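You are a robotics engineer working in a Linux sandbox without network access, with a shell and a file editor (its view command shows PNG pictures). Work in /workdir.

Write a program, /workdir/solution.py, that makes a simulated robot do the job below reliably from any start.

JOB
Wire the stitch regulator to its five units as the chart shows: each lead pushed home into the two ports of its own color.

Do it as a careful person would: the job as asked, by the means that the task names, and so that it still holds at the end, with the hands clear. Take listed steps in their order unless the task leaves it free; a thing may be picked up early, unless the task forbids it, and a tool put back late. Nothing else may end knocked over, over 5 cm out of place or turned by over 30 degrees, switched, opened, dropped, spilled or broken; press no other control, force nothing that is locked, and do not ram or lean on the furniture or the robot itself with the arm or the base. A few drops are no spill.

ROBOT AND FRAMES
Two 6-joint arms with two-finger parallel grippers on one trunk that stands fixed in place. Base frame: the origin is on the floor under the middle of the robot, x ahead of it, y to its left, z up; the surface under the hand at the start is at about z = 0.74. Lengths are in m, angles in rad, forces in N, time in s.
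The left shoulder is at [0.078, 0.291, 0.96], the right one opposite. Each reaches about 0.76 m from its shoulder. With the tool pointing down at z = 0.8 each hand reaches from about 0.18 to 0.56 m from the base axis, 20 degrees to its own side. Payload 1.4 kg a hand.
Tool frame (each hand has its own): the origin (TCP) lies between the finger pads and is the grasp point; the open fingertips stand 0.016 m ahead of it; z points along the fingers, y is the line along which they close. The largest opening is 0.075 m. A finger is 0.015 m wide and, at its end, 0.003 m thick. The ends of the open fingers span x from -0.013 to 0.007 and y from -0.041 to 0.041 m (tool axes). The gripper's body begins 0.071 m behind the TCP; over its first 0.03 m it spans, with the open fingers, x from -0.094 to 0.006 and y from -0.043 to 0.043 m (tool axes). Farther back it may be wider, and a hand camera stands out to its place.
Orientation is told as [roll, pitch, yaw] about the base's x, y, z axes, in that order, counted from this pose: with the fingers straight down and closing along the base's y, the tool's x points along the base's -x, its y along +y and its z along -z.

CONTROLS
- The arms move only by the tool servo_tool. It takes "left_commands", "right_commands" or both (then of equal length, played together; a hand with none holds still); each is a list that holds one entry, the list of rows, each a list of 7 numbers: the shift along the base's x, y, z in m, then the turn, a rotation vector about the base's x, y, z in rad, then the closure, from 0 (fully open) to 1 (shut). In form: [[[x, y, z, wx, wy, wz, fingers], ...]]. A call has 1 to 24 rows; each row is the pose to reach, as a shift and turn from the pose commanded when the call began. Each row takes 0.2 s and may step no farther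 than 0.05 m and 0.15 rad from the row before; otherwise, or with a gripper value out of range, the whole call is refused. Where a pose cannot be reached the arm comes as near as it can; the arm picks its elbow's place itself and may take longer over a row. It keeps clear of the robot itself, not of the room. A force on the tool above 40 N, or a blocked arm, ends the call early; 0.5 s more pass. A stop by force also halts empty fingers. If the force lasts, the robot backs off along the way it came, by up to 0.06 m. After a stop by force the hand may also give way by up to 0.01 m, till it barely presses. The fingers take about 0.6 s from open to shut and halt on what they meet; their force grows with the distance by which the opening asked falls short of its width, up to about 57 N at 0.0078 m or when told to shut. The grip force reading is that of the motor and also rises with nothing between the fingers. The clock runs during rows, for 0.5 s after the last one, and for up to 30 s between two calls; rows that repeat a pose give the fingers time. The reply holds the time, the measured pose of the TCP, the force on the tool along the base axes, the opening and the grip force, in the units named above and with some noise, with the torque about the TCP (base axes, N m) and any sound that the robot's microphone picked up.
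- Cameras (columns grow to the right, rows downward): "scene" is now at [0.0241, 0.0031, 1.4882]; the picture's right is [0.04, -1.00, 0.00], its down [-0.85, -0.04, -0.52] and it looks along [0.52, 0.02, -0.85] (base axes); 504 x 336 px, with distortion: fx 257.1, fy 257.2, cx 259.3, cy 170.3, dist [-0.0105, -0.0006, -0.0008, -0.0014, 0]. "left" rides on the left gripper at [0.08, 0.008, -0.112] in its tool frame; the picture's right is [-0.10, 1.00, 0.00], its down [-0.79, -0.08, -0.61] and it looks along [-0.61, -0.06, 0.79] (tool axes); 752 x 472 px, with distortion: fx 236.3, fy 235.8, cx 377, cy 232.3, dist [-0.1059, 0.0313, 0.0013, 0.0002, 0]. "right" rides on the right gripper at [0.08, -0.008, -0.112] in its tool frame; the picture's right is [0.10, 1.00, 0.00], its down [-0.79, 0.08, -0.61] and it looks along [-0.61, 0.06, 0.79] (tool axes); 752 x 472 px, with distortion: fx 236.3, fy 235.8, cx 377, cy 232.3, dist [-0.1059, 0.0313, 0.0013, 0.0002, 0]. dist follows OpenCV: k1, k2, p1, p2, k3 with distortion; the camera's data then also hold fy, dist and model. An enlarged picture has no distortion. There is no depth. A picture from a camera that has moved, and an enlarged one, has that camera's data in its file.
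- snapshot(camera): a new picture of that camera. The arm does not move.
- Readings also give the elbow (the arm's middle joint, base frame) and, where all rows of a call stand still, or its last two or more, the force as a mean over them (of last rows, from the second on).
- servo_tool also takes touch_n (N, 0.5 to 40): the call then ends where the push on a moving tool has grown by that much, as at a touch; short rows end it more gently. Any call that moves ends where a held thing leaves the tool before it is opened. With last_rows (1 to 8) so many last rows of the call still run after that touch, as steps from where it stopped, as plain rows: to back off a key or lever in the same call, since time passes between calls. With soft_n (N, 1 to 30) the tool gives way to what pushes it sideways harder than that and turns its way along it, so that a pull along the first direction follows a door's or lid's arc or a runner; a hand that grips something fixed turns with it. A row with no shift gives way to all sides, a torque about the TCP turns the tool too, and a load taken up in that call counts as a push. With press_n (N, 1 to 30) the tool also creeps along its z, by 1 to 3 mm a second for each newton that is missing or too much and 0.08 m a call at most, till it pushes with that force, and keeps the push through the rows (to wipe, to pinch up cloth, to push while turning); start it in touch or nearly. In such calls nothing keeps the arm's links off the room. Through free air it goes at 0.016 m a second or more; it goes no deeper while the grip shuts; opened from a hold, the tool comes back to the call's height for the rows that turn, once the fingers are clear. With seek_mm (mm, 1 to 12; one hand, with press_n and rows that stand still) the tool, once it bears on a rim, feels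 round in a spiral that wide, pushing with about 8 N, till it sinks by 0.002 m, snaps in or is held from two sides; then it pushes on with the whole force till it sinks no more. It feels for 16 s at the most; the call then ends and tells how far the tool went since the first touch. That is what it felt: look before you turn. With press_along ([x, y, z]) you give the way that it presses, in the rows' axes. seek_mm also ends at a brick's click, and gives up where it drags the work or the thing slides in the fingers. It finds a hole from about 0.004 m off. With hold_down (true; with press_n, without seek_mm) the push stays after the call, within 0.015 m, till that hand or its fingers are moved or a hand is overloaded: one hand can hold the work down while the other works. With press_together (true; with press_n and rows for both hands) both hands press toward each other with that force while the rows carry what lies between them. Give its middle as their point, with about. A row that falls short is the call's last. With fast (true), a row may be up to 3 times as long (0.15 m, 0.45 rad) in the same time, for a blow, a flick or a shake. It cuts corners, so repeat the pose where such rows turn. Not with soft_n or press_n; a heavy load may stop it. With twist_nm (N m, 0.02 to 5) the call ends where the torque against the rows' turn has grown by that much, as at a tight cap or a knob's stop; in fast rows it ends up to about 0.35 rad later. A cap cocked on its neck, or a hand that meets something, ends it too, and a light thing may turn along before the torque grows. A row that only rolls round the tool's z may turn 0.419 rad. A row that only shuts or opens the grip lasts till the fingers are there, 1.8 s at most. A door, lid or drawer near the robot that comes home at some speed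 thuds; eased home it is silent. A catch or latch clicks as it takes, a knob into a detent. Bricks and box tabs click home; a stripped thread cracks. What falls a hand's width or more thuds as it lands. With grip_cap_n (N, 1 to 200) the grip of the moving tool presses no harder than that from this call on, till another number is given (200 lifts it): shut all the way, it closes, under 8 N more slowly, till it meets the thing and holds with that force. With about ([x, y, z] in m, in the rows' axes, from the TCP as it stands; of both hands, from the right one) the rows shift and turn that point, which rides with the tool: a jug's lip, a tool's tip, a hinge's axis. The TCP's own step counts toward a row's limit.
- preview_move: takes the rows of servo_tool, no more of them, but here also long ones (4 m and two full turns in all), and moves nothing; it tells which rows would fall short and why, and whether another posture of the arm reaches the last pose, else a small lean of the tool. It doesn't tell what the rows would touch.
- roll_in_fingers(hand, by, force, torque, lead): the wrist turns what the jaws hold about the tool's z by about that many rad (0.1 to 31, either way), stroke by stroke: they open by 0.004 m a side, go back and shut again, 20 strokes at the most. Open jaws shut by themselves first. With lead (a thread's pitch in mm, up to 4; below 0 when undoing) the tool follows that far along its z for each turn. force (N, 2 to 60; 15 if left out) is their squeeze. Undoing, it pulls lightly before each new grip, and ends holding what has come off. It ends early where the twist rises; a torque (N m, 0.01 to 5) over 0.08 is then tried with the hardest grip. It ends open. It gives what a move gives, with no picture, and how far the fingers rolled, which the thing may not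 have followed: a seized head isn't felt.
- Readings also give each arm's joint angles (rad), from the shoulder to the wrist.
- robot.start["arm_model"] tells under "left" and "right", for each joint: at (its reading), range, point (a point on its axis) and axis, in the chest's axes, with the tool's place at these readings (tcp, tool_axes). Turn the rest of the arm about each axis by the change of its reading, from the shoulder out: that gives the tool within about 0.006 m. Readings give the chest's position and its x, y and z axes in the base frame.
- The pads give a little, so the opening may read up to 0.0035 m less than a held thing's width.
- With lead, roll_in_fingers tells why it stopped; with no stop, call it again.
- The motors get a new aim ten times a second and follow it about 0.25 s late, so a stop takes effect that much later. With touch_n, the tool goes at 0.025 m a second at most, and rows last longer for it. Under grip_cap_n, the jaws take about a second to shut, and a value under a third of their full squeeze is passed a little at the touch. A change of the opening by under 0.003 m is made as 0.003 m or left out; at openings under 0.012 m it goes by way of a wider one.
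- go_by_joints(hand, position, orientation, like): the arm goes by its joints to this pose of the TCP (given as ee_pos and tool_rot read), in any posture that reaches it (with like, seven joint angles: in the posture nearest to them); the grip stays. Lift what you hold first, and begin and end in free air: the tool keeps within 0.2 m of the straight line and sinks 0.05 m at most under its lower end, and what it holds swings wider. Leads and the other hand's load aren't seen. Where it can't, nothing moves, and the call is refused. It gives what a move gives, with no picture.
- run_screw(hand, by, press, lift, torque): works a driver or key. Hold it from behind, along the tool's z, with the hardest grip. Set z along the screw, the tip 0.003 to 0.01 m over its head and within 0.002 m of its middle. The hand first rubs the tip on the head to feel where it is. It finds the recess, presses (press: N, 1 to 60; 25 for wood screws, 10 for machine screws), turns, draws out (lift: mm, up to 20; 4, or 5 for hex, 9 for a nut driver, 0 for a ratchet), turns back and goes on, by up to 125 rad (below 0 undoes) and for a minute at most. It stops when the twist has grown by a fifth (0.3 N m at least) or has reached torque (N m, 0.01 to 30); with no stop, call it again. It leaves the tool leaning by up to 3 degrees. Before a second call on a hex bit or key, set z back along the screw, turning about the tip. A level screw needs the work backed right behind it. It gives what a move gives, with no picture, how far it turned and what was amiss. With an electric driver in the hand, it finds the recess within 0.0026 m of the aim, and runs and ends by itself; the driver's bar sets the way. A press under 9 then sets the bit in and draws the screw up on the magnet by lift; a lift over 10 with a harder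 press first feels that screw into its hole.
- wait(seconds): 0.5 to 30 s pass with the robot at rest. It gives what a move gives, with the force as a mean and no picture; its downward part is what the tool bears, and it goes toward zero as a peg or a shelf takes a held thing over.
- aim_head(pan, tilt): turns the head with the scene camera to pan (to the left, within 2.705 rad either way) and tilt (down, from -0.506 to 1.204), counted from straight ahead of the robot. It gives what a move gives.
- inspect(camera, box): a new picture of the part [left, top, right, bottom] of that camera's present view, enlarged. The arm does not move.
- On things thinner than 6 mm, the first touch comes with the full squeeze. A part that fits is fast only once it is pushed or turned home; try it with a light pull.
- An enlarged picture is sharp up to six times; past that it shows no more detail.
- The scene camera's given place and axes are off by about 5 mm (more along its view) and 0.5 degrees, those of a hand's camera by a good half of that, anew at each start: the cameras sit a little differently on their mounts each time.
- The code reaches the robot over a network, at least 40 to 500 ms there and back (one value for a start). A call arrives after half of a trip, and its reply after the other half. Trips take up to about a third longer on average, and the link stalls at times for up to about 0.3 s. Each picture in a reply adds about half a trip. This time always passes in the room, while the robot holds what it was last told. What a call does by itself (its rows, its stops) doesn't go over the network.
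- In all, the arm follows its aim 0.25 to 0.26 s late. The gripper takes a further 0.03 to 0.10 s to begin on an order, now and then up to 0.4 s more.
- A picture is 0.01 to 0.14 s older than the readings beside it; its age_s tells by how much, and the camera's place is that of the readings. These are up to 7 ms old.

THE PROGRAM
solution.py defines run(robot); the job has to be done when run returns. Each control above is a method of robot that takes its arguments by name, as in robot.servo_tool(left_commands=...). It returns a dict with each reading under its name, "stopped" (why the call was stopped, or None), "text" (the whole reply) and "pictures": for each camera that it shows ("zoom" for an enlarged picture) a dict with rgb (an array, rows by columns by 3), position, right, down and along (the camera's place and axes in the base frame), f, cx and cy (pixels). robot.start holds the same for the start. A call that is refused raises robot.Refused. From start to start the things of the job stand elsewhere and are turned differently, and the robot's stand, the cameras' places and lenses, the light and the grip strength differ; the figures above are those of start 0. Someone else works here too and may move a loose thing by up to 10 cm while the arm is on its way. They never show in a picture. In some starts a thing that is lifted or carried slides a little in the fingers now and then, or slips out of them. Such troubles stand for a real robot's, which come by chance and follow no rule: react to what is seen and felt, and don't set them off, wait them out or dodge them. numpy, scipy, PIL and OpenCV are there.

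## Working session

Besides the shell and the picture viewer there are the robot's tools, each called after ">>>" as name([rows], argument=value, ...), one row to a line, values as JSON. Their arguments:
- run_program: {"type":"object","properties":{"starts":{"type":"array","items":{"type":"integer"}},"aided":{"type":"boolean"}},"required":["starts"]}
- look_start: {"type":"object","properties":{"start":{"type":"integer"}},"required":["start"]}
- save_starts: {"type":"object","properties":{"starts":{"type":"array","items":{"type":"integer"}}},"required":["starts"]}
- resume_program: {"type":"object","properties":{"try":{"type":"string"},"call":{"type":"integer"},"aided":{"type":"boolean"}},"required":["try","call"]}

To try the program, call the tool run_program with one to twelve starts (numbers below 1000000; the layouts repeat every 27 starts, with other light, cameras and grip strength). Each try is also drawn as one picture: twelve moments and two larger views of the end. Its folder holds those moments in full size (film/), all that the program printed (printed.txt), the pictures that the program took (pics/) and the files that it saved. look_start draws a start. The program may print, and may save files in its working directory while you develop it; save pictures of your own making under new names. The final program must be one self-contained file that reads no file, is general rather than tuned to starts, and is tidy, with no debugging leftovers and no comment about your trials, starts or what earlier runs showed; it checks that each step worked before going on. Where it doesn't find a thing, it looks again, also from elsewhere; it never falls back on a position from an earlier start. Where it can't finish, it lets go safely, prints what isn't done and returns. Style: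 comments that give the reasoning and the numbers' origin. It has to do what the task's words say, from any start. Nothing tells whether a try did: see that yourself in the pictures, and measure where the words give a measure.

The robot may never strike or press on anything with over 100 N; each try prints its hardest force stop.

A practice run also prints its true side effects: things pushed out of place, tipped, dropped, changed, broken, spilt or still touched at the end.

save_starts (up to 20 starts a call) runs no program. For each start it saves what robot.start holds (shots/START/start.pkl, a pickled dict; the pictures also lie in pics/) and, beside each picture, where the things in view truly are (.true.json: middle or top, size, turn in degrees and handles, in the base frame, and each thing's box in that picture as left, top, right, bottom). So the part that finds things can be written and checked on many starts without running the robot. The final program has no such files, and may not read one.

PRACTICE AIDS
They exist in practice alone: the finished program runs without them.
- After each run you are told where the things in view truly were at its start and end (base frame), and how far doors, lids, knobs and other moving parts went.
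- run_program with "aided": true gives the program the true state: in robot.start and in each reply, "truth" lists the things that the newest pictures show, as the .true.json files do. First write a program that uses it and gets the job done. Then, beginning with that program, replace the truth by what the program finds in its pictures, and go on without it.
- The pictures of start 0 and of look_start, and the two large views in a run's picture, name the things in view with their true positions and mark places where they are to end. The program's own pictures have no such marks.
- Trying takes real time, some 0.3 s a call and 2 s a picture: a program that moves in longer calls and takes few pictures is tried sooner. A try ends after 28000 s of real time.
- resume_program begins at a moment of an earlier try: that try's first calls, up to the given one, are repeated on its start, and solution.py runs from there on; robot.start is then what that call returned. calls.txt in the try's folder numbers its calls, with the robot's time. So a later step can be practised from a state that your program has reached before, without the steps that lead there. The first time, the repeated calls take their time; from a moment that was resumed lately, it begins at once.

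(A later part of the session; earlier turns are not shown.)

```bash
cd /workdir && cat src/j_skills.py
```

```text
# ---------------------------------------------------------------------------
# What a hand does
# ---------------------------------------------------------------------------
PADS = np.array([0, 0, 0.010])                      # tool frame: the middle of the patch by which a plug is held
PLATE_DEPTH = 0.0005                                # how deep a tip seems to be that leans on a port's plate
# Another lead may arch before a port and be pinched there. A plug that comes down close to the plate
# from this height gets it under its body instead.
OVER_PORT = 0.033
STIFFNESS = np.array([80, 80, 80, 10, 10, 10.0])    # of the joints, N m per rad, from their give under known pushes


class Worker:
    """Carries out steps with one hand."""

    def __init__(self, hand, space):
        self.hand, self.space, self.row = hand, space, space.row
        self.calibrated = False
        self.held = None                    # the pose of the plug in the tool's frame
        self.plainly_held = False           # whether its outline bore that pose out
        self.lifted = None                  # the tool's pose over the spot where it took that plug
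        self.seen = None                    # the pose of the plug that was last seen from near
        self.colour = self.port = None      # of the plug in work

    def travel(self, goal, height=CARRY):
        path = self.space.route(self.hand, goal, height)
        if path is None:
            raise Setback("no free way")
        self.hand.follow(path)

    def calibrate(self):
        """The camera's seat on the hand from the fingers, then the arm's errors from views of the row."""
        hand = self.hand
        hand.opening = OPENING
        for x, y, yaw in ((-0.19, 0.2, 0), (-0.17, 0.12, -25), (-0.20, 0.28, 20)):
            self.travel(aim(self.row([x, y * hand.side, 0.09]), np.radians(yaw) * hand.side, 0))
            hand.look()
            view = hand.look(hand.tool.p, 3)
            tool, share = fit_fingers(view, hand.tool, hand.side)
            note(hand.name, "fingers", d6(tool - hand.tool), round(share, 2))  #DBG
            if share > 0.6:
                hand.mount = tool.inv() @ view.pose
                break
        else:
            raise Setback("the fingers were not made out")
        sightings = 0
        for x, y, z, yaw, pitch in ((-0.12, 0.2, 0.06, 0, 25), (-0.07, 0.06, 0.045, -15, 30), (-0.08, 0.22, 0.045, 20, 15),
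                                    (-0.09, 0.12, 0.05, 0, 35), (-0.10, 0.26, 0.05, -15, 30)):
            self.travel(aim(self.row([x, y * hand.side, z]), np.radians(yaw) * hand.side, np.radians(pitch)))
            sightings += self.sight()
            if sightings == 3:
                break
        if sightings < 2:
            raise Setback("the hand's camera did not find the ports")
        self.calibrated = True

    def sight(self):
        view = self.hand.look()
        before = view.pose  #DBG
        fits = self.hand.sight_row(view, self.row)
        if fits is None or not self.calibrated: note("  sight", fits, d6(view.pose - before))  #DBG
        return fits is not None

    # --- taking and laying ---
    def see(self, plug, search=False):
        """A new look at a plug on the table; with search, one that may lie 3 cm from where it is thought."""
        view = self.hand.look(plug.p, 3 if search else 4)
        fit, share = refine_plug(view, self.colour, plug, search)
        note("  see", self.colour, fmt(self.row.inv() @ fit), round(share, 2), off_truth(fit, self.colour))  #DBG
        if share < 0.35:
            raise Setback("the plug is not where it was seen")
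        self.seen = fit
        return fit

    def grasp_on(self, plug, backward, pitch):
        """The tool's pose on a plug as seen. The pads square a plug that is rolled by a few degrees, but
        catch it by its edges if it lies aslant on a cable: then the hand slants with it, as far as it can.
        One that is rolled by 60 degrees or more is taken on its side."""
        roll, nose, heading = np.degrees(Rotation.from_matrix(plug.R).as_euler("xyz"))
        roll = (roll + 90) % 180 - 90
        tilt = np.sign([roll, nose]) * [np.interp(abs(roll), [4, 19, 40, 60], [0, 15, 15, 0]), np.clip(abs(nose) - 1.5, 0, 8)]
        for part in (1, 0.5, 0):
            slanted = Pose(plug.p, Rotation.from_euler("xyz", [*(part * tilt), heading], degrees=True).as_matrix())
            pose = grasp_pose(slanted, backward, pitch)
            if self.space.allows(self.hand, pose, 0):
                return pose
        raise Setback("the plug lies otherwise than planned")

    def is_round(self, plug, backward, pitch):
        """Whether the open fingers stand where they are to close."""
        miss = turn(-Z * plug.heading()) @ (self.hand.tool.p - self.grasp_on(plug, backward, pitch).p)
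        note("  grasp miss", (miss * 1e3).round(1), self.hand.force)  #DBG
        for_plugging = self.port is not None and abs(plug.R[2, 2]) > 0.75
        return (np.abs(miss + Z * 0.0005) < ([0.0035, 0.005, 0.0025] if for_plugging else [0.005, 0.005, 0.004])).all()

    def take(self, step):
        """Looks from ever nearer while the fingers come down. Returns the plug's roll between the pads."""
        hand, grasp = self.hand, (step.backward, step.pitch)
        hand.opening = GRASP_OPENING
        self.travel(self.grasp_on(step.plug, *grasp).shifted(Z * 0.04), CARRY + 0.04)
        plug = self.see(step.plug, search=True)
        if abs(wrap(plug.heading() - step.plug.heading())) > 0.6:
            raise Setback("the plug lies otherwise than planned")
        for attempt in range(4):
            if attempt % 2 == 0:
                hand.move(self.grasp_on(plug, *grasp).shifted(Z * 0.016), step=0.015)
                plug = self.see(plug)
            hand.move(self.grasp_on(plug, *grasp), step=0.008, touching=True)
            plug = self.see(plug)
            if self.is_round(plug, *grasp):
                return self.close_on(plug, step.backward, anyhow=True)
        raise Setback("the fingers did not get round the plug")

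    def take_anew(self, spot, pitch):
        """Sets the held plug down and takes it with this pitch. The fingers stay close on both sides, so that
        the cable cannot swing it away meanwhile; it may still push or pull it along them."""
        hand = self.hand
        self.set_down(spot)
        plug = hand.tool @ self.held
        plug = level([*plug.p[:2], TABLE + BODY[2]], plug.heading())
        before = np.arcsin(hand.tool.R[:, 2] @ plug.R[:, 0])
        self.loosen(2 * BODY[1] + 0.003)
        hand.move(*[grasp_pose(plug, False, between) for between in np.linspace(before, pitch, 4)[1:]], step=0.01, touching=True)
        if not self.is_round(plug, False, pitch):
            hand.move(grasp_pose(plug, False, pitch), step=0.005, touching=True)
        self.close_on(plug, False)
        self.lift(0.008, 0.0012)

    def close_on(self, plug, backward, anyhow=False):
        """The pads centre and square the plug; its place along them and its pitch stay as seen. The opening
        reads 1 mm less than the width of what is held; a cable that is caught as well adds 1.5 mm or more.
        With anyhow, a plug that is held on its side or by its edges will do. Returns its roll between the
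        pads as it was seen, or 0 if it is held flat."""
        hand = self.hand
        seen = hand.tool.inv() @ plug
        along, across = unit(seen.R[:, 0] * [1, 0, 1]), -Y if backward else Y
        why = hand.grip(0)
        note("  width", hand.width, "held", fmt(Pose(seen.p * [1, 0, 1], np.c_[along, across, np.cross(along, across)])), "seen", fmt(seen))  #DBG
        flat, on_side = np.abs(hand.width + 0.001 - 2 * BODY[1:]) < 0.0009
        by_edges = 0.015 < hand.width < 0.0217 and np.abs(seen.R[1, 1:]).min() > np.sin(np.radians(8))
        if why or not (flat or anyhow and (on_side or by_edges)):
            raise Setback(why or "the fingers do not hold the plug alone")
        self.held = Pose(seen.p * [1, 0, 1], np.c_[along, across, np.cross(along, across)])
        return 0 if flat else wrap(2 * turn_of((self.held.inv() @ seen).R)[0]) / 2

    def tip_over(self, roll, spots):
        """For a plug that is held on its side or by its edges: a bend or twist in its cable has stood it up, or
        it lay on something. It is let go on a free spot, rolled to within 35 degrees of flat, from where it falls
        flat. A cable springs back by 40 degrees, so the plug is first rolled that much beyond flat, as far as
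        the arm can. If the cable stands it up again, other spots and the other flat side get their turn."""
        hand, space = self.hand, self.space
        needed = np.pi / 2 if hand.width < 0.0155 else abs(roll)
        tried = space.tippings[self.colour]
        senses = sorted((1, -1), key=lambda sense: sum(s == sense for s, _ in tried) // 2 - 1.5 * (0 < -sense * roll < 1.35))
        spots = sorted(spots, key=lambda spot: sum(np.linalg.norm(spot.p - p) < 0.03 for _, p in tried))

        def rolled(spot, angle, heights, back=0.0):
            poses = (spot.shifted(Z * height) @ Pose(np.zeros(3), turn(X * angle)) @ self.held.inv() for height in heights)
            return next((pose for pose in poses if all(space.allows(hand, pose.shifted(-pose.R[:, 2] * b), 0.1) for b in {0, back})), None)

        for sense, most, spot in itertools.product(senses, np.radians([80, 55]), spots):
            goal = rolled(spot, sense * min(needed, np.radians(55)), (0.005, 0.011, 0.017), 0.03)
            beyond = goal and rolled(spot, sense * min(needed + np.radians(40), most), (0.03, 0.06, 0.09))
            there = beyond and space.route(hand, spot.shifted(Z * 0.035) @ self.held.inv(), CARRY)
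            back = there and hand.path(beyond, goal, step=0.015, start=there[-1])
            if back and min(space.clearance(hand, q) for q in back) > 0:
                note("  tipping", np.degrees([roll, needed, most]).round(), sense, f2(self.row.inv() @ spot), fmt(goal @ self.held))  #DBG
                tried.append((sense, spot.p))
                hand.follow(there + back, touching=True)
                self.let_go(-goal.R[:, 2] * 0.03)       # along the fingers, or the lower one would carry it off
                return
        raise Setback("the plug does not lie flat")

    def set_down(self, spot, run_up=0.0):
        """Lowers the held plug onto the spot, coming from this far behind it."""
        goal = spot.shifted(Z * (min(self.seen.p[2] - spot.p[2], 0.002) - 0.001)) @ self.held.inv()
        before = goal.shifted(0.012 * Z - run_up * spot.R[:, 0])
        self.travel(before if self.space.allows(self.hand, before, 0.3) else goal.shifted(0.012 * Z))
        self.hand.move(goal, step=0.01, touching=True)

    def loosen(self, opening):
        hand = self.hand
        hand.opening, hand.pull = opening, np.zeros(6)
        hand.send([hand.q] * 3)
        self.held = None

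    def let_go(self, away):
        self.loosen(GRASP_OPENING)
        self.hand.move(self.hand.tool.shifted(away), step=0.02)

    # --- plugging in ---
    def fit_held(self, doubts, front=True, guess=level([0, 0, 0], 0), view=None):
        """The held plug's pose in the tool's frame as the camera sees it, and the share of its outline that fits."""
        hand = self.hand
        view = view or hand.look(hand.tool(self.held.p), 5)

        def hidden(points, places):
            x, y, _ = hand.tool.inv()(places).T         # the pads sink in and hide a little of the sides
            return (np.abs(y) > BODY[1] - 0.0018) & (x < FINGERTIP[0] + 0.001) | (not front) & (points[:, 0] > 0)

        fit, share = fit_plug(view, hand.tool @ self.held @ guess, self.colour, doubts, hidden=hidden)
        return hand.tool.inv() @ fit, share

    def lift(self, along=0.002, across=0.002):
        self.lifted = self.hand.tool.shifted(Z * 0.035)
        self.hand.move(self.lifted, step=0.015)
        self.measure_hold(along, across)

    def see_hold(self, along, across):
        """How the held plug sits, which may have slid or tipped, and the share of its outline that fits."""
        view = self.hand.look(self.hand.tool(self.held.p), 5)
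        held, share = self.fit_held([along, 0.001, across, 0.01, 0.035, 0.005], view=view)
        if share < 0.75:
            guesses = [Pose([x, 0, z], turn(Y * pitch)) for x, z, pitch in
                       ((0, 0, 0), (0, -0.005, 0), (0, 0.005, 0), (0.012, 0, 0), (-0.012, 0, 0), (0, -0.002, 0.25), (0, 0.002, -0.25))]
            held, share = max([(held, share + 0.1)] + [
                self.fit_held([0.004 + along, 0.001, 2 * across, 0.01, 0.2, 0.005], guess=guess, view=view)
                for guess in guesses], key=lambda item: item[1])
        note("  hold", d6(self.held.inv() @ held - level([0, 0, 0], 0)), round(share, 2), self.hand.width)  #DBG
        return held, share

    def measure_hold(self, along=0.002, across=0.002):
        """Done over the table, where the outline is plain. Given is how far the plug may be from where it is
        thought, along and across its length. Glare on its top spoils the outline or feigns a tilt; a second
        look with the hand turned by 25 degrees is free of it."""
        hand = self.hand
        held, share = self.see_hold(along, across)
        if share < 0.8 or abs((self.held.inv() @ held).R[2, 0]) > 0.15:
            yaw = np.copysign(np.radians(25), wrap(self.row.heading() - (hand.tool @ self.held).heading()))
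            path = self.space.route(hand, hand.tool + np.r_[0, 0, 0, Z * yaw], 0)
            if path:
                hand.follow(path)
                held, share = max((held, share), self.see_hold(along, across), key=lambda item: item[1])
        self.plainly_held = share > 0.8
        if share > 0.4:
            self.held = held

    def has_slid(self):
        """Before the port, whose plate has the plug's own colour, only the plug's rear can be told."""
        held, share = self.fit_held([0.0002, 0.001, 0.003, 0.002, 0.002, 0.002], front=False)
        note("  slid?", d6(self.held.inv() @ held - level([0, 0, 0], 0)), round(share, 2), self.hand.width)  #DBG
        return np.linalg.norm(held.p - self.held.p) > 0.001 if share > 0.5 else self.colour != "black"

    def tip(self):
        """The pose of the held plug's tip in the tool's frame."""
        return self.held @ level([BODY[0] + TIPS[self.colour][0], 0, 0], 0)

    def tool_at(self, depth, aside=(0, 0), pitch=0.0):
        """The tool's pose that has the held plug's tip at this depth in the port."""
        return self.port @ Pose([depth, *aside], turn(Y * pitch)) @ self.tip().inv()

    def tip_place(self):
        return (self.port.inv() @ self.hand.tool @ self.tip()).p

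    def press(self, depth, loads, aside=(0, 0), pitch=0.0):
        """Rows that lean on the plug with these forces (N, along the port's axes). Each joint is sent beyond
        its place by just what gives that force at the tip, so the soft arm does not cock the plug."""
        hand, port = self.hand, self.port
        q = hand.joints_for(self.tool_at(depth, aside, pitch), hand.q)
        J = hand.jacobian(q + hand.offsets(q), port([depth, *aside]) - hand.errors[10:])
        give = J[:3].T @ port.R / STIFFNESS[:, None]
        lead = hand.pull + 0.6 * FRICTION * np.tanh(np.linalg.solve(J, np.r_[port.R[:, 0], 0, 0, 0]) / 0.5)
        hand.send([q + lead + give @ load for load in loads], fast=True)
        if hand.width < BODY[1]:
            raise Setback("the plug has left the fingers")

    def come_before_port(self, aside):
        self.travel(self.tool_at(-0.028, (0, OVER_PORT)), CARRY + 0.01)
        self.sight()
        self.hand.move(self.tool_at(-0.010, (aside[0], OVER_PORT)), self.tool_at(-0.010, aside), step=0.012, touching=True)

    def touch_plate(self, aside):
        """The camera tells least well how far along its line of sight the plug sits; that may be 5 mm off.
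        A touch on the plate beside the mouth tells it. To show the same outline from 1 mm farther off,
        the plug has to be pitched by 0.45 degrees. Returns whether the touch came about where it should."""
        hand = self.hand
        hand.move(self.tool_at(-0.004, aside), self.tool_at(0.001, aside), step=0.005, touching=True)
        self.press(0.001, [[force, 0, 0] for force in (3, 6, 8, 8, 5, 3)], aside)
        self.sight()
        note_tip("plate", self)  #DBG
        depth, across, _ = self.tip_place()
        farther = PLATE_DEPTH - depth
        if abs(across) > 0.005 and abs(farther) < 0.007:            # clear of the mouth, so truly on the plate
            tip = self.tip()
            ray = -tip.inv()(hand.mount.p)
            self.held = tip @ Pose(farther * ray / ray[0], turn(-Y * 8 * farther)) @ tip.inv() @ self.held
        hand.move(self.tool_at(-0.009, aside), self.tool_at(-0.011), step=0.007)
        return abs(farther) < 0.007

    def enter(self):
        """From just before the port, brings the tip into its mouth, which takes it from 1.5 mm off. The arm
        lands within a millimetre or so. A tip that meets the rim is drawn back and tried again, in the end
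        a little to each side. Returns whether it is in."""
        hand = self.hand
        for aside in 0.0018 * np.array([(0, 0), (0, 0), (0, 0.5), (0, -1), (1, 0.5), (-1, 0.5)]):
            hand.move(self.tool_at(-0.005, aside), step=0.005)
            note_tip("at 4", self)  #DBG
            hand.move(self.tool_at(0.003, aside), step=0.002, touching=True)
            note_tip("in", self)  #DBG
            way = aside - self.tip_place()[1:]
            way *= 2 / max(np.linalg.norm(way), 0.001)
            self.press(0.001, [[force, *(way * part)] for force, part in
                               ((1.5, 0.5), (2.5, 1), (2.5, 1), (4, 1), (7, 0.5), (10, 0), (10, 0), (6, 0), (3, 0))])
            least = 0.0016 if np.linalg.norm(self.tip_place()[1:]) < 0.0015 else 0.0028
            if self.colour == "red":            # its long pin slides in freely for 11 mm
                note_tip("feel red", self)  #DBG
                hand.move(self.tool_at(0.014), step=0.002, touching=True)
                least = 0.006
            self.sight()
            note_tip("feel 0", self)  #DBG
            if self.tip_place()[0] > least:
                return True
            hand.move(self.tool_at(-0.011), step=0.007)
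        return False

    def follow_pivot(self):
        """A plug that is guided by its port turns between the pads. Its axis runs through the port's mouth,
        which tells by how much. The first 0.4 mm of a miss are put down to play and error of sight."""
        tip = self.port.inv() @ self.hand.tool @ self.tip()
        miss = tip.p[2] - tip.p[0] * tip.R[2, 0]
        angle = np.sign(miss) * max(abs(miss) - 0.0004, 0) / self.port.inv()(self.hand.tool(PADS))[0]
        pivot = turn(-Y * np.clip(angle, -0.12, 0.12))
        self.held = Pose(PADS - pivot @ PADS, pivot) @ self.held

    def push(self, force, pitch=0.0):
        """Cocked by 2 degrees a plug wedges, so it is set straight first. Over 20 N the command lies so far
        ahead that a push of more than 0.6 s would count as a blocked arm; hence two short ones.
        Returns whether the plug snapped in."""
        hand, length = self.hand, TIPS[self.colour][0]
        depth = min(self.tip_place()[0], length)
        if depth > 0.003:
            self.follow_pivot()
        if np.linalg.norm((self.tool_at(depth, pitch=pitch) - hand.tool)[3:]) > np.radians(0.7):
            hand.move(self.tool_at(depth, pitch=pitch), step=0.002, touching=True)
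            note_tip("straight", self)  #DBG
        loads = [[f, 0, 0] for f in (5, 10, 15, 18, force, force, 18, force, force, 18, 12, 7, 3)]
        self.press(min(depth + 0.004, length), loads, pitch=pitch)
        self.sight()
        note_tip(f"push {force}", self)  #DBG
        return "snap" in hand.heard or "click" in hand.heard

    def push_home(self, number, pushes=7):
        """A plug takes up to 24 N. One that will not go is tilted a little either way in later pushes. The catch
        snaps up to 3 mm before the end, so one more push follows it. A plug that is home is felt within 0.8 mm of
        its full depth; one that pinches a cable stays 3.5 mm short. Returns whether it is home."""
        for attempt, (force, pitch) in enumerate(((19, 0), (24, 0), (24, 0), (24, -1), (24, 1), (27, -2), (27, 2))[:pushes]):
            if attempt == 2 and self.tip_place()[0] < 0.003:        # it has not got past the mouth
                break
            if self.push(force, np.radians(pitch)):
                self.space.snapped.add(number)
                self.push(24)
                break
        return self.tip_place()[0] > TIPS[self.colour][0] - (0.0018 if number in self.space.snapped else 0.0008)

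    def release(self, number):
        hand = self.hand
        self.space.fill(number)
        hand.send([hand.q + 0.3 * hand.lag, hand.q])
        self.let_go(Z * 0.045 - self.port.R[:, 0] * 0.015)
        note("  released", tip_truth(self.colour, self.port))  #DBG

    def finish(self, number):
        """Pushes the plug home and lets go of it, or else draws it out. Returns whether it is home."""
        try:
            home = self.push_home(number)
            if not home:
                self.space.vacate(number)
                self.hand.move(self.tool_at(-0.008), step=0.004, touching=True)
        except Setback:
            if self.tip_place()[0] > 0.002:         # it stays in the port; the head will tell how it stands
                self.release(number)
            raise
        if home:
            self.release(number)
        return home

    def sits_well(self):
        """Whether the pads have the plug's rear half, and the hand has room when the plug is home."""
        x, _, z = self.held.inv()(PADS)
        home = self.hand.joints_for(self.tool_at(TIPS[self.colour][0]))
        return (-0.0135 < x < 0 and -0.003 < z < 0.0075 and self.hand.room(home) > 0.03
                and self.space.clearance(self.hand, home) > -0.002)

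    def plug_in(self, number):
        """Takes the held plug to its port. Whenever something is amiss, it goes back over the spot where the
        plug was picked up, to see how it sits, and to take it anew if need be. The last two attempts go on
        even if the pictures leave doubt."""
        hand, aside = self.hand, (0.008 * self.hand.side, 0)
        for attempt in range(4):
            last = attempt >= 2
            if not (self.sits_well() and (last or self.plainly_held)):
                if attempt == 3:
                    break
                plug = hand.tool @ self.held
                self.take_anew(level([*plug.p[:2], TABLE + BODY[2]], plug.heading()), PLUGGING_PITCH[number])
                continue
            self.come_before_port(aside)
            if (last or not self.has_slid()) and self.touch_plate(aside) and self.enter() and self.finish(number):
                return
            hand.move(self.tool_at(-0.028, (0, max(self.tip_place()[2], 0.004))), step=0.01)
            self.travel(self.lifted)
            self.measure_hold()
        raise Setback("the plug did not go in")

    def push_again(self, number, plug):
        """For a plug that stands in its port but is not home. The port tells where it is."""
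        hand, goal = self.hand, grasp_pose(plug, False, PLUGGING_PITCH[number])
        hand.opening = GRASP_OPENING
        self.travel(goal.shifted(Z * 0.045 - self.port.R[:, 0] * 0.015), CARRY + 0.04)
        for height in (0.02, 0.007, 0):
            self.sight()
            hand.move(goal.shifted(Z * height), step=0.01)
        try:
            self.close_on(plug, False)
        except Setback:
            if hand.width < BODY[1]:                # there is no plug
                self.space.vacate(number)
            raise
        if number in self.space.snapped:            # it has been home, so nothing is in its way
            self.push_home(number, 3)
            self.release(number)
        elif not self.finish(number):
            raise Setback("the plug did not go in")

    def do(self, step):
        self.colour, self.seen = step.colour, None
        self.port = None if step.port is None else self.space.port(step.port)
        self.hand.reset_command()
        if not self.calibrated:
            self.calibrate()
        if step.port in self.space.filled:
            self.push_again(step.port, step.plug)
            return
        roll = self.take(step)
        if roll:
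            self.tip_over(roll, step.spare)
        elif step.port is None:
            self.set_down(step.spot, 0.025)             # the run-up draws the cable straight
            self.let_go(Z * 0.05)
        else:
            if step.spot:
                self.take_anew(step.spot, PLUGGING_PITCH[step.port])
            else:
                self.lift()
            self.plug_in(step.port)

    def put_down(self):
        """Sets what is held onto the table, clear of the ports."""
        hand = self.hand
        plug = hand.tool @ self.held
        place = self.row.inv()(plug.p)
        if place[0] > -0.11 and abs(wrap(plug.heading() - self.row.heading())) < 0.5:
            hand.move(hand.tool.shifted(self.row.R[:, 0] * (-0.11 - place[0])), step=0.015, touching=True)
        for short in (0, 0.005, 0.01, 0.02):
            goal = hand.tool.shifted(Z * (TABLE + BODY[2] + short - plug.p[2]))
            if self.space.allows(hand, goal, -0.5):
                hand.move(goal, step=0.015, touching=True)
                return

    def withdraw(self):
        """From wherever a step ended: lays down what is held, lets go and parks. A stop on the way is
        no reason to stay."""
        hand = self.hand
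        with suppress(Setback):
            if self.held and hand.width > 0.008:
                self.put_down()
        with suppress(Setback):
            if hand.opening < GRASP_OPENING:
                self.let_go(Z * 0.05)
        for _ in range(3):
            with suppress(Setback):
                hand.follow(self.space.way_out(hand))
                break
```

```bash
cd /workdir && awk '$1>=425 && $1<=700' runs/044_start83/notes.txt | grep -v 'LAYOUT\|SEATED' | cut -c1-190
```

```text
425 STEP 4.5 right red (-146,-311 178) B -12 -> (-131,-443 285) 
428   see red [-147.7 -312.2  -35.4] [  0.9   0.3 179.2] 1.0 err [12.  0. -0.] 0
430   see red [-147.1 -312.6  -36. ] [  1.    0.5 179.2] 1.0 err [13. -0. -1.] 0
432   see red [-146.9 -312.9  -36.1] [  0.7   0.3 178.7] 1.0 err [13. -1. -1.] -0
432   grasp miss [1.6 0.1 1. ] [ 0.5 -0.1  1.2]
433   width 0.0169 held [-0.5  0.  15.3] [180.  -12.3   0. ] seen [-0.5  0.  15.3] [-179.3  -12.3    0.5]
441 STEP 3.4 right red (-132,-436 237) A 20 -> (-132,-406 268) 7
444   see red [-133.6 -441.   -33.7] [   0.     0.5 -123.6] 0.99 err [8. 4. 1.] -0
446   see red [-133.8 -441.2  -33.4] [   0.1    0.7 -123.5] 0.99 err [8. 4. 2.] -0
448   see red [-133.7 -440.8  -33.9] [   0.6    0.8 -123.5] 0.92 err [8. 4. 1.] -0
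448   grasp miss [ 0.6 -2.   0.4] [0.4 0.  1.3]
449   width 0.0169 held [-4.6  0.  15.1] [180.  -20.6 180. ] seen [-4.6  2.1 15.1] [-178.9  -20.6  180. ]
453   grasp miss [0.2 0.9 0.4] [-1.8 -1.8  0.9]
454   width 0.0172 held [-4.5 -0.  17.9] [180.  -34.9 180. ] seen [-4.5 -0.9 17.9] [179.7 -34.9 179.9]
456   hold [ 1.4 -1.2  5.6] [ 0.2 -2.1 -0.2] 1.0 0.0172
460   slid? [-0.   0.3  0. ] [ 0.  0. -0.] 1.0 0.0172
463   plate [-7.4 -6.5 -1.5] [-0.3  1.2  0.8] [-6.5 -2.   0.1]  true [ 7. -7. -3.] -92.0 93
467   hold [-0.5 -0.1  0.2] [ 0.1  0.2 -0.2] 1.0 0.0169
471   slid? [-0.   0.8  0.1] [-0.  0.  0.] 1.0 0.0169
474   plate [-8.  -7.4 -4.6] [-1.   1.5  1.1] [-8.  -2.5  0.3]  true [ 7. -7. -6.] -89.0 93
478   hold [ 0.3  0.7 -0.1] [-0.2  0.1  0.1] 1.0 0.0169
484   plate [-7.8 -6.7 -3.9] [-0.7  1.2  1. ] [-5.5 -1.1  1.2]  true [ 7. -6. -6.] -89.0 93
488   hold [ 0.3  0.1 -0.2] [-0.  -0.2  0.1] 1.0 0.0169
494   plate [-7.4 -6.3 -2.2] [-0.4  0.8  0.9] [-6.1 -1.1  1.3]  true [ 7. -6. -4.] -89.0 93
498   hold [ 0.3  0.  -0.2] [-0.  -0.2  0.1] 1.0 0.0169
498 SETBACK the plug did not go in
505 STEP 2.1 right red (-130,-409 308) A 35 ->  7
508   see red [-132.3 -411.5  -30.2] [ 61.1  -1.8 -52.3] 1.0 err [-2.  4.  1.] -0
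510   see red [-132.9 -412.   -29.3] [ 61.5  -1.  -52.4] 1.0 err [-3.  3.  2.] -0
512   see red [-131.6 -411.   -29.8] [ 61.5  -1.3 -52.1] 1.0 err [-1.  4.  1.] 0
512   grasp miss [-0.6 -2.4  1. ] [ 0.5 -0.6  1.8]
513   width 0.0136 held [-4.8  0.  18.8] [180.  -33.7 180. ] seen [-4.8  2.5 18.8] [-118.3  -33.7  179.5]
513   tipping [61. 90. 55.] -1 (-155,-470 315) [ 344.5 -420.2  752.5] [-55.    0.  -44.8]
520 STEP 2.8 right red (-156,-225 121) A 20 -> (-142,-224 60) 7
523   see red [-159.2 -222.2  -38.2] [ -0.1  -1.4 120.8] 1.0 err [ 6. -5. -3.] 1
525   see red [-159.  -222.2  -37.4] [ -0.4  -1.7 120.6] 1.0 err [ 6. -5. -2.] 1
527   see red [-158.3 -223.4  -36.9] [ -0.4  -1.5 119.9] 1.0 err [ 7. -6. -2.] 0
527   grasp miss [1.  1.2 0.5] [-0.4  0.8  1.7]
528   width 0.0169 held [-3.9 -0.  15.4] [180.  -18.9 180. ] seen [-3.9 -1.3 15.4] [ 179.2  -18.9 -179.5]
532   grasp miss [-2.   1.  -1.7] [2.2 0.7 0.1]
533   width 0.0172 held [-7.7 -0.  17.4] [180.  -34.5 180. ] seen [-7.7 -1.  17.4] [ 179.8  -34.5 -179.9]
535   hold [0.8 0.4 1.3] [-0.1 -2.6  0.1] 1.0 0.0172
539   slid? [-0.  -0.2 -0.1] [-0.  0.  0.] 1.0 0.0172
542   plate [ 1.3 -6.3  0.5] [-0.2 -0.1  0.2] [-2.  -0.3  0.1]  true [ 7. -6.  1.] -88.0 90
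544   at 4 [-4.6  0.2  0.3] [-0.2 -0.   0.1] [-1.9 -2.2 -0.1]  true [ 2. -0.  1.] -88.0 90
545   in [ 2.2 -0.6 -0.3] [-0.1  0.1  0. ] [-4.3 -2.5  1.3]  true [ 9. -0.  0.] -88.0 90
546   feel red [6.8 0.2 0.3] [ 0.6 -0.6 -0.2] [-2.7 -3.4 -1. ]  true [14. -1.  0.] -89.0 91
548   feel 0 [ 9.7 -1.  -0. ] [0.  0.5 0.1] [-3.7 -1.9  1.3]  true [16. -2.  0.] -88.0 90
550   push 19 [19.2 -0.5  1.6] [ 0.9 -1.2 -0.2] [-5.6 -2.1  0.2]  true [26. -1.  0.] -89.0 90
551   straight [17.7  1.9  0. ] [0.5 0.2 0.2] [-2.2 -2.8 -0.4]  true [26. -1.  0.] -89.0 90
553   push 24 [30.5 -0.3  1.1] [ 1.1 -1.3 -0.4] [-0.7 -0.2 -4.7] snap true [37. -1.  0.] -90.0 90
554   straight [29.3  2.1  0. ] [ 0.2 -0.2  0.2] [-4.9 -3.1  0.1]  true [37. -1.  0.] -89.0 89
556   push 24 [30.5 -0.2  0.8] [ 0.3 -0.2 -0.2] [-2.  -1.  -1.1]  true [37. -1.  0.] -90.0 89
559   released true [37. -1.  0.] -90.0 89
563 STEP 1.8 right red (-203,-293 310) A 20 -> (-177,-269 323) 9
566   see red [-203.  -294.7  -32.7] [ 78.5  -2.6 -51.4] 1.0 err [-1.  5. -1.] 1
568   see red [-203.6 -293.7  -32.2] [ 78.6  -1.5 -51.3] 1.0 err [-2.  6. -0.] 1
570   see red [-203.3 -294.4  -32.3] [ 78.8  -1.3 -51.6] 1.0 err [-1.  6. -0.] 1
570   grasp miss [-1.2 -1.5 -0.6] [-0.5  0.   1.4]
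571   width 0.0141 held [-6.7  0.  14.8] [180.  -18.8 180. ] seen [-6.7  1.5 14.8] [-100.9  -18.8 -179.8]
571   tipping [79. 90. 80.] 1 (-80,-320 330) [ 419.1 -269.6  752.5] [ 55.    0.  -29.8]
579 STEP 1.2 right red (-75,-309 340) A 35 ->  9
582   see red [ -76.2 -310.1  -34. ] [ 89.6  -2.3 -10.9] 0.95 err [-5.  0. -1.] -10
584   see red [ -75.7 -310.6  -33.6] [ 89.9  -1.5 -11.3] 0.97 err [-5. -0. -1.] -10
586   see red [ -79.1 -311.1  -29.1] [ 89.  -16.6 -18.4] 1.0 err [-5.  2. -2.] -87
586   grasp miss [ 6.1 -0.3 -1.4] [-2.  -0.6  3.2]
588   see red [ -81.  -311.1  -30. ] [ 90.4  -8.3 -19. ] 0.91 err [-4.  3. -0.] -88
588   grasp miss [ 0.2  0.8 -0.6] [ 1.9 -0.3  0.2]
589   width 0.0141 held [-4.8 -0.  17.2] [180.  -34.5 180. ] seen [-4.8 -0.9 17.2] [ -90.1  -34.5 -179.5]
589   tipping [-90.  90.  55.] 1 (-80,-240 285) [ 418.8 -189.6  752.5] [ 55.    0.  -74.8]
596 STEP 2.0 right red (-85,-245 312) A 35 ->  9
599   see red [ -86.5 -245.6  -33.4] [ 90.   -1.4 -54.2] 1.0 err [-2.  8. -0.] -13
601   see red [ -86.7 -245.4  -33.2] [ 90.   -0.8 -54.5] 0.98 err [-2.  8. -0.] -13
603   see red [ -86.5 -245.4  -33.4] [ 90.1  -0.9 -54.1] 1.0 err [-2.  8. -0.] -13
603   grasp miss [-1.2  0.2  1.2] [-0.1 -0.4  1.4]
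604   width 0.0143 held [-5.1 -0.  19.3] [180.  -34.3 180. ] seen [-5.1 -0.1 19.3] [-89.6 -34.3 179.5]
604   tipping [-90.  90.  55.] 1 (-80,-240 285) [ 418.8 -189.6  752.5] [ 55.    0.  -74.8]
611 STEP 0.4 right red (-78,-254 300) A 35 ->  9
614   see red [ -80.9 -253.7  -32.6] [ 90.1   0.3 -59.7] 0.91 err [-3. 10.  0.] -141
616   see red [ -79.5 -256.2  -33.2] [ 90.   -0.7 -59.7] 0.96 err [-2.  7. -0.] -141
618   see red [ -79.2 -256.6  -33.3] [ 90.   -0.8 -59.2] 0.97 err [-1.  7. -0.] -140
618   grasp miss [ 0.2 -0.8  0.2] [-0.3  0.2  1.6]
619   width 0.0145 held [-4.5  0.  17.8] [180.  -34.5 180. ] seen [-4.5  0.9 17.8] [-89.9 -34.5 179.7]
619   tipping [90. 90. 55.] 1 (-80,-240 285) [ 418.8 -189.6  752.5] [ 55.   -0.  -74.8]
626 STEP 3.4 right red (-81,-244 305) A 35 ->  9
629   see red [ -83.9 -245.5  -33.1] [ 90.   -1.1 -55.8] 0.95 err [-2.  8. -0.] -166
631   see red [ -83.2 -246.9  -33.7] [ 90.1  -1.2 -55.7] 0.96 err [-1.  6. -1.] -166
633   see red [ -83.5 -246.   -32.9] [ 90.2  -0.6 -55.1] 0.91 err [-2.  7.  0.] -165
633   grasp miss [ 0.3 -3.6 -2.4] [-1.4 -1.   1.8]
634   width 0.0064 held [-6.   0.  15.5] [180.  -34.5 180. ] seen [-6.   3.7 15.5] [-89.  -34.5 179.8]
634 SETBACK the fingers do not hold the plug alone
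640 STEP 0.0 right blue (-16,-205 0) A 38 ->  8
649   width 0.0167 held [-5.3 -0.  18.2] [180. -38. 180.] seen [-5.3 -0.  18.2] [179.8 -38.  179.9]
651   push 19 [ 8.1 -0.2 -0.2] [ 0.3 -0.2  0.3] [-4.4 -0.2  4.6]  true [ 5. -1.  0.] -90.0 90
653   push 24 [ 8.1 -0.1 -0.1] [0.2 0.1 0.2] [-3.5 -0.6 -0.4]  true [ 5. -1.  0.] -90.0 90
655   push 24 [ 8.2 -0.2 -0.1] [0.2 0.  0.2] [-4.2  0.1  2.3]  true [ 5. -1.  0.] -90.0 90
658   released true [ 4. -1.  0.] -90.0 90
662 STEP 4.8 right red (-81,-264 311) A 35 ->  9
665   see red [ -83.  -266.1  -33.6] [ 89.9  -2.2 -51.8] 0.97 err [-2.  6. -1.] -94
667   see red [ -83.1 -265.7  -33.4] [ 89.6  -1.6 -51.6] 0.96 err [-2.  7. -0.] -93
669   see red [ -82.4 -267.3  -33.5] [ 89.6  -1.6 -51.4] 0.97 err [-1.  5. -1.] -93
669   grasp miss [-1.8 -0.3  0.4] [-1.2 -1.   2.1]
670   width 0.0141 held [-6.1  0.  19.1] [180.  -33.5 180. ] seen [-6.1  0.4 19.1] [-90.3 -33.5 179.8]
670   tipping [90. 90. 55.] 1 (-80,-320 330) [ 419.1 -269.6  764.5] [ 55.    0.  -29.8]
677 STEP 1.4 right red (-96,-286 323) A 35 ->  9
680   see red [ -97.5 -286.9  -33.6] [ 89.7  -2.  -46.9] 0.99 err [-3.  6. -1.] -25
682   see red [ -96.2 -288.2  -33.9] [ 89.5  -2.9 -46.7] 0.99 err [-1.  5. -1.] -25
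684   see red [ -96.9 -287.3  -33.1] [ 89.9  -1.7 -46.4] 0.96 err [-2.  6. -0.] -91
684   grasp miss [-0.8 -1.1 -0.6] [-0.8  0.1  1.4]
685   width 0.0141 held [-5.5  0.  17.8] [180.  -34.7 180. ] seen [-5.5  1.2 17.8] [-89.8 -34.7 179.7]
685   tipping [-90.  90.  55.] 1 (-80,-240 285) [ 418.8 -189.6  752.5] [ 55.    0.  -74.8]
692 STEP 3.9 right red (-68,-244 299) A 35 ->  9
695   see red [ -70.9 -247.4  -31.7] [-70.1   4.4 -59.7] 0.87 err [-0.  5. -1.] 157
697   see red [ -72.  -246.5  -30.5] [-72.3   5.9 -59.9] 0.86 err [-1.  6.  1.] 157
699   see red [ -72.5 -245.6  -29.9] [-72.6   6.6 -59.6] 0.89 err [-2.  7.  1.] 158
699   grasp miss [ 0.3 -1.1 -0.2] [-0.1  0.7  0.5]
700   width 0.0141 held [-4.5  0.  17.4] [180.  -37.4 180. ] seen [-4.5  1.2 17.4] [107.5 -37.4 179.8]
700   tipping [-73.  90.  55.] 1 (-80,-280 285) [ 419.  -229.6  764.5] [ 55.    0.  -74.8]
```

```bash
cd /workdir && cat an46.py an51.py; ls runs/044_start83/pics | head -5; ls runs/044_start83/pics | wc -l
```

```text
import sys
from dev import *
ims=[]
for a in sys.argv[1:]:
    name,n=a.split(':'); R=Run(name); n=int(n)
    if n in R.layouts(): im=R.top(n,0.001); im=cv2.resize(im,(752,275)); im=np.vstack([im,np.zeros((472-275,752,3),'u1')])
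    else: im=cv2.resize(bgr(R.view(n)),(752,472))
    ims.append(cv2.resize(im,None,fx=0.8,fy=0.8))
while len(ims)%3: ims.append(ims[0]*0)
cv2.imwrite('o.png',np.vstack([np.hstack(ims[i:i+3]) for i in range(0,len(ims),3)]))
import sys,glob,os,cv2,numpy as np,pickle
run=sys.argv[1]
log=pickle.load(open(f'runs/{run}/log.pkl','rb'))[0]
fs=sorted(glob.glob(f'runs/{run}/pics/*.png'),key=lambda f:int(os.path.basename(f).split('_')[0]))
calls=[l for l in log if l[1] in('inspect','snapshot')]
fs=fs[-len(calls):]
lay=[int(l.split()[0])-1 for l in open(f'runs/{run}/notes.txt') if ' LAYOUT' in l]
ims=[cv2.resize(cv2.imread(f),(504,336)) for f,c in zip(fs,calls) if c[2].get('box')==[130,60,380,230] or c[0] in lay]
while len(ims)%3: ims.append(ims[0]*0)
cv2.imwrite('o.png',np.vstack([np.hstack(ims[i:i+3]) for i in range(0,len(ims),3)]))
000_left.json
000_left.png
000_right.json
000_right.png
000_scene.json
796
```

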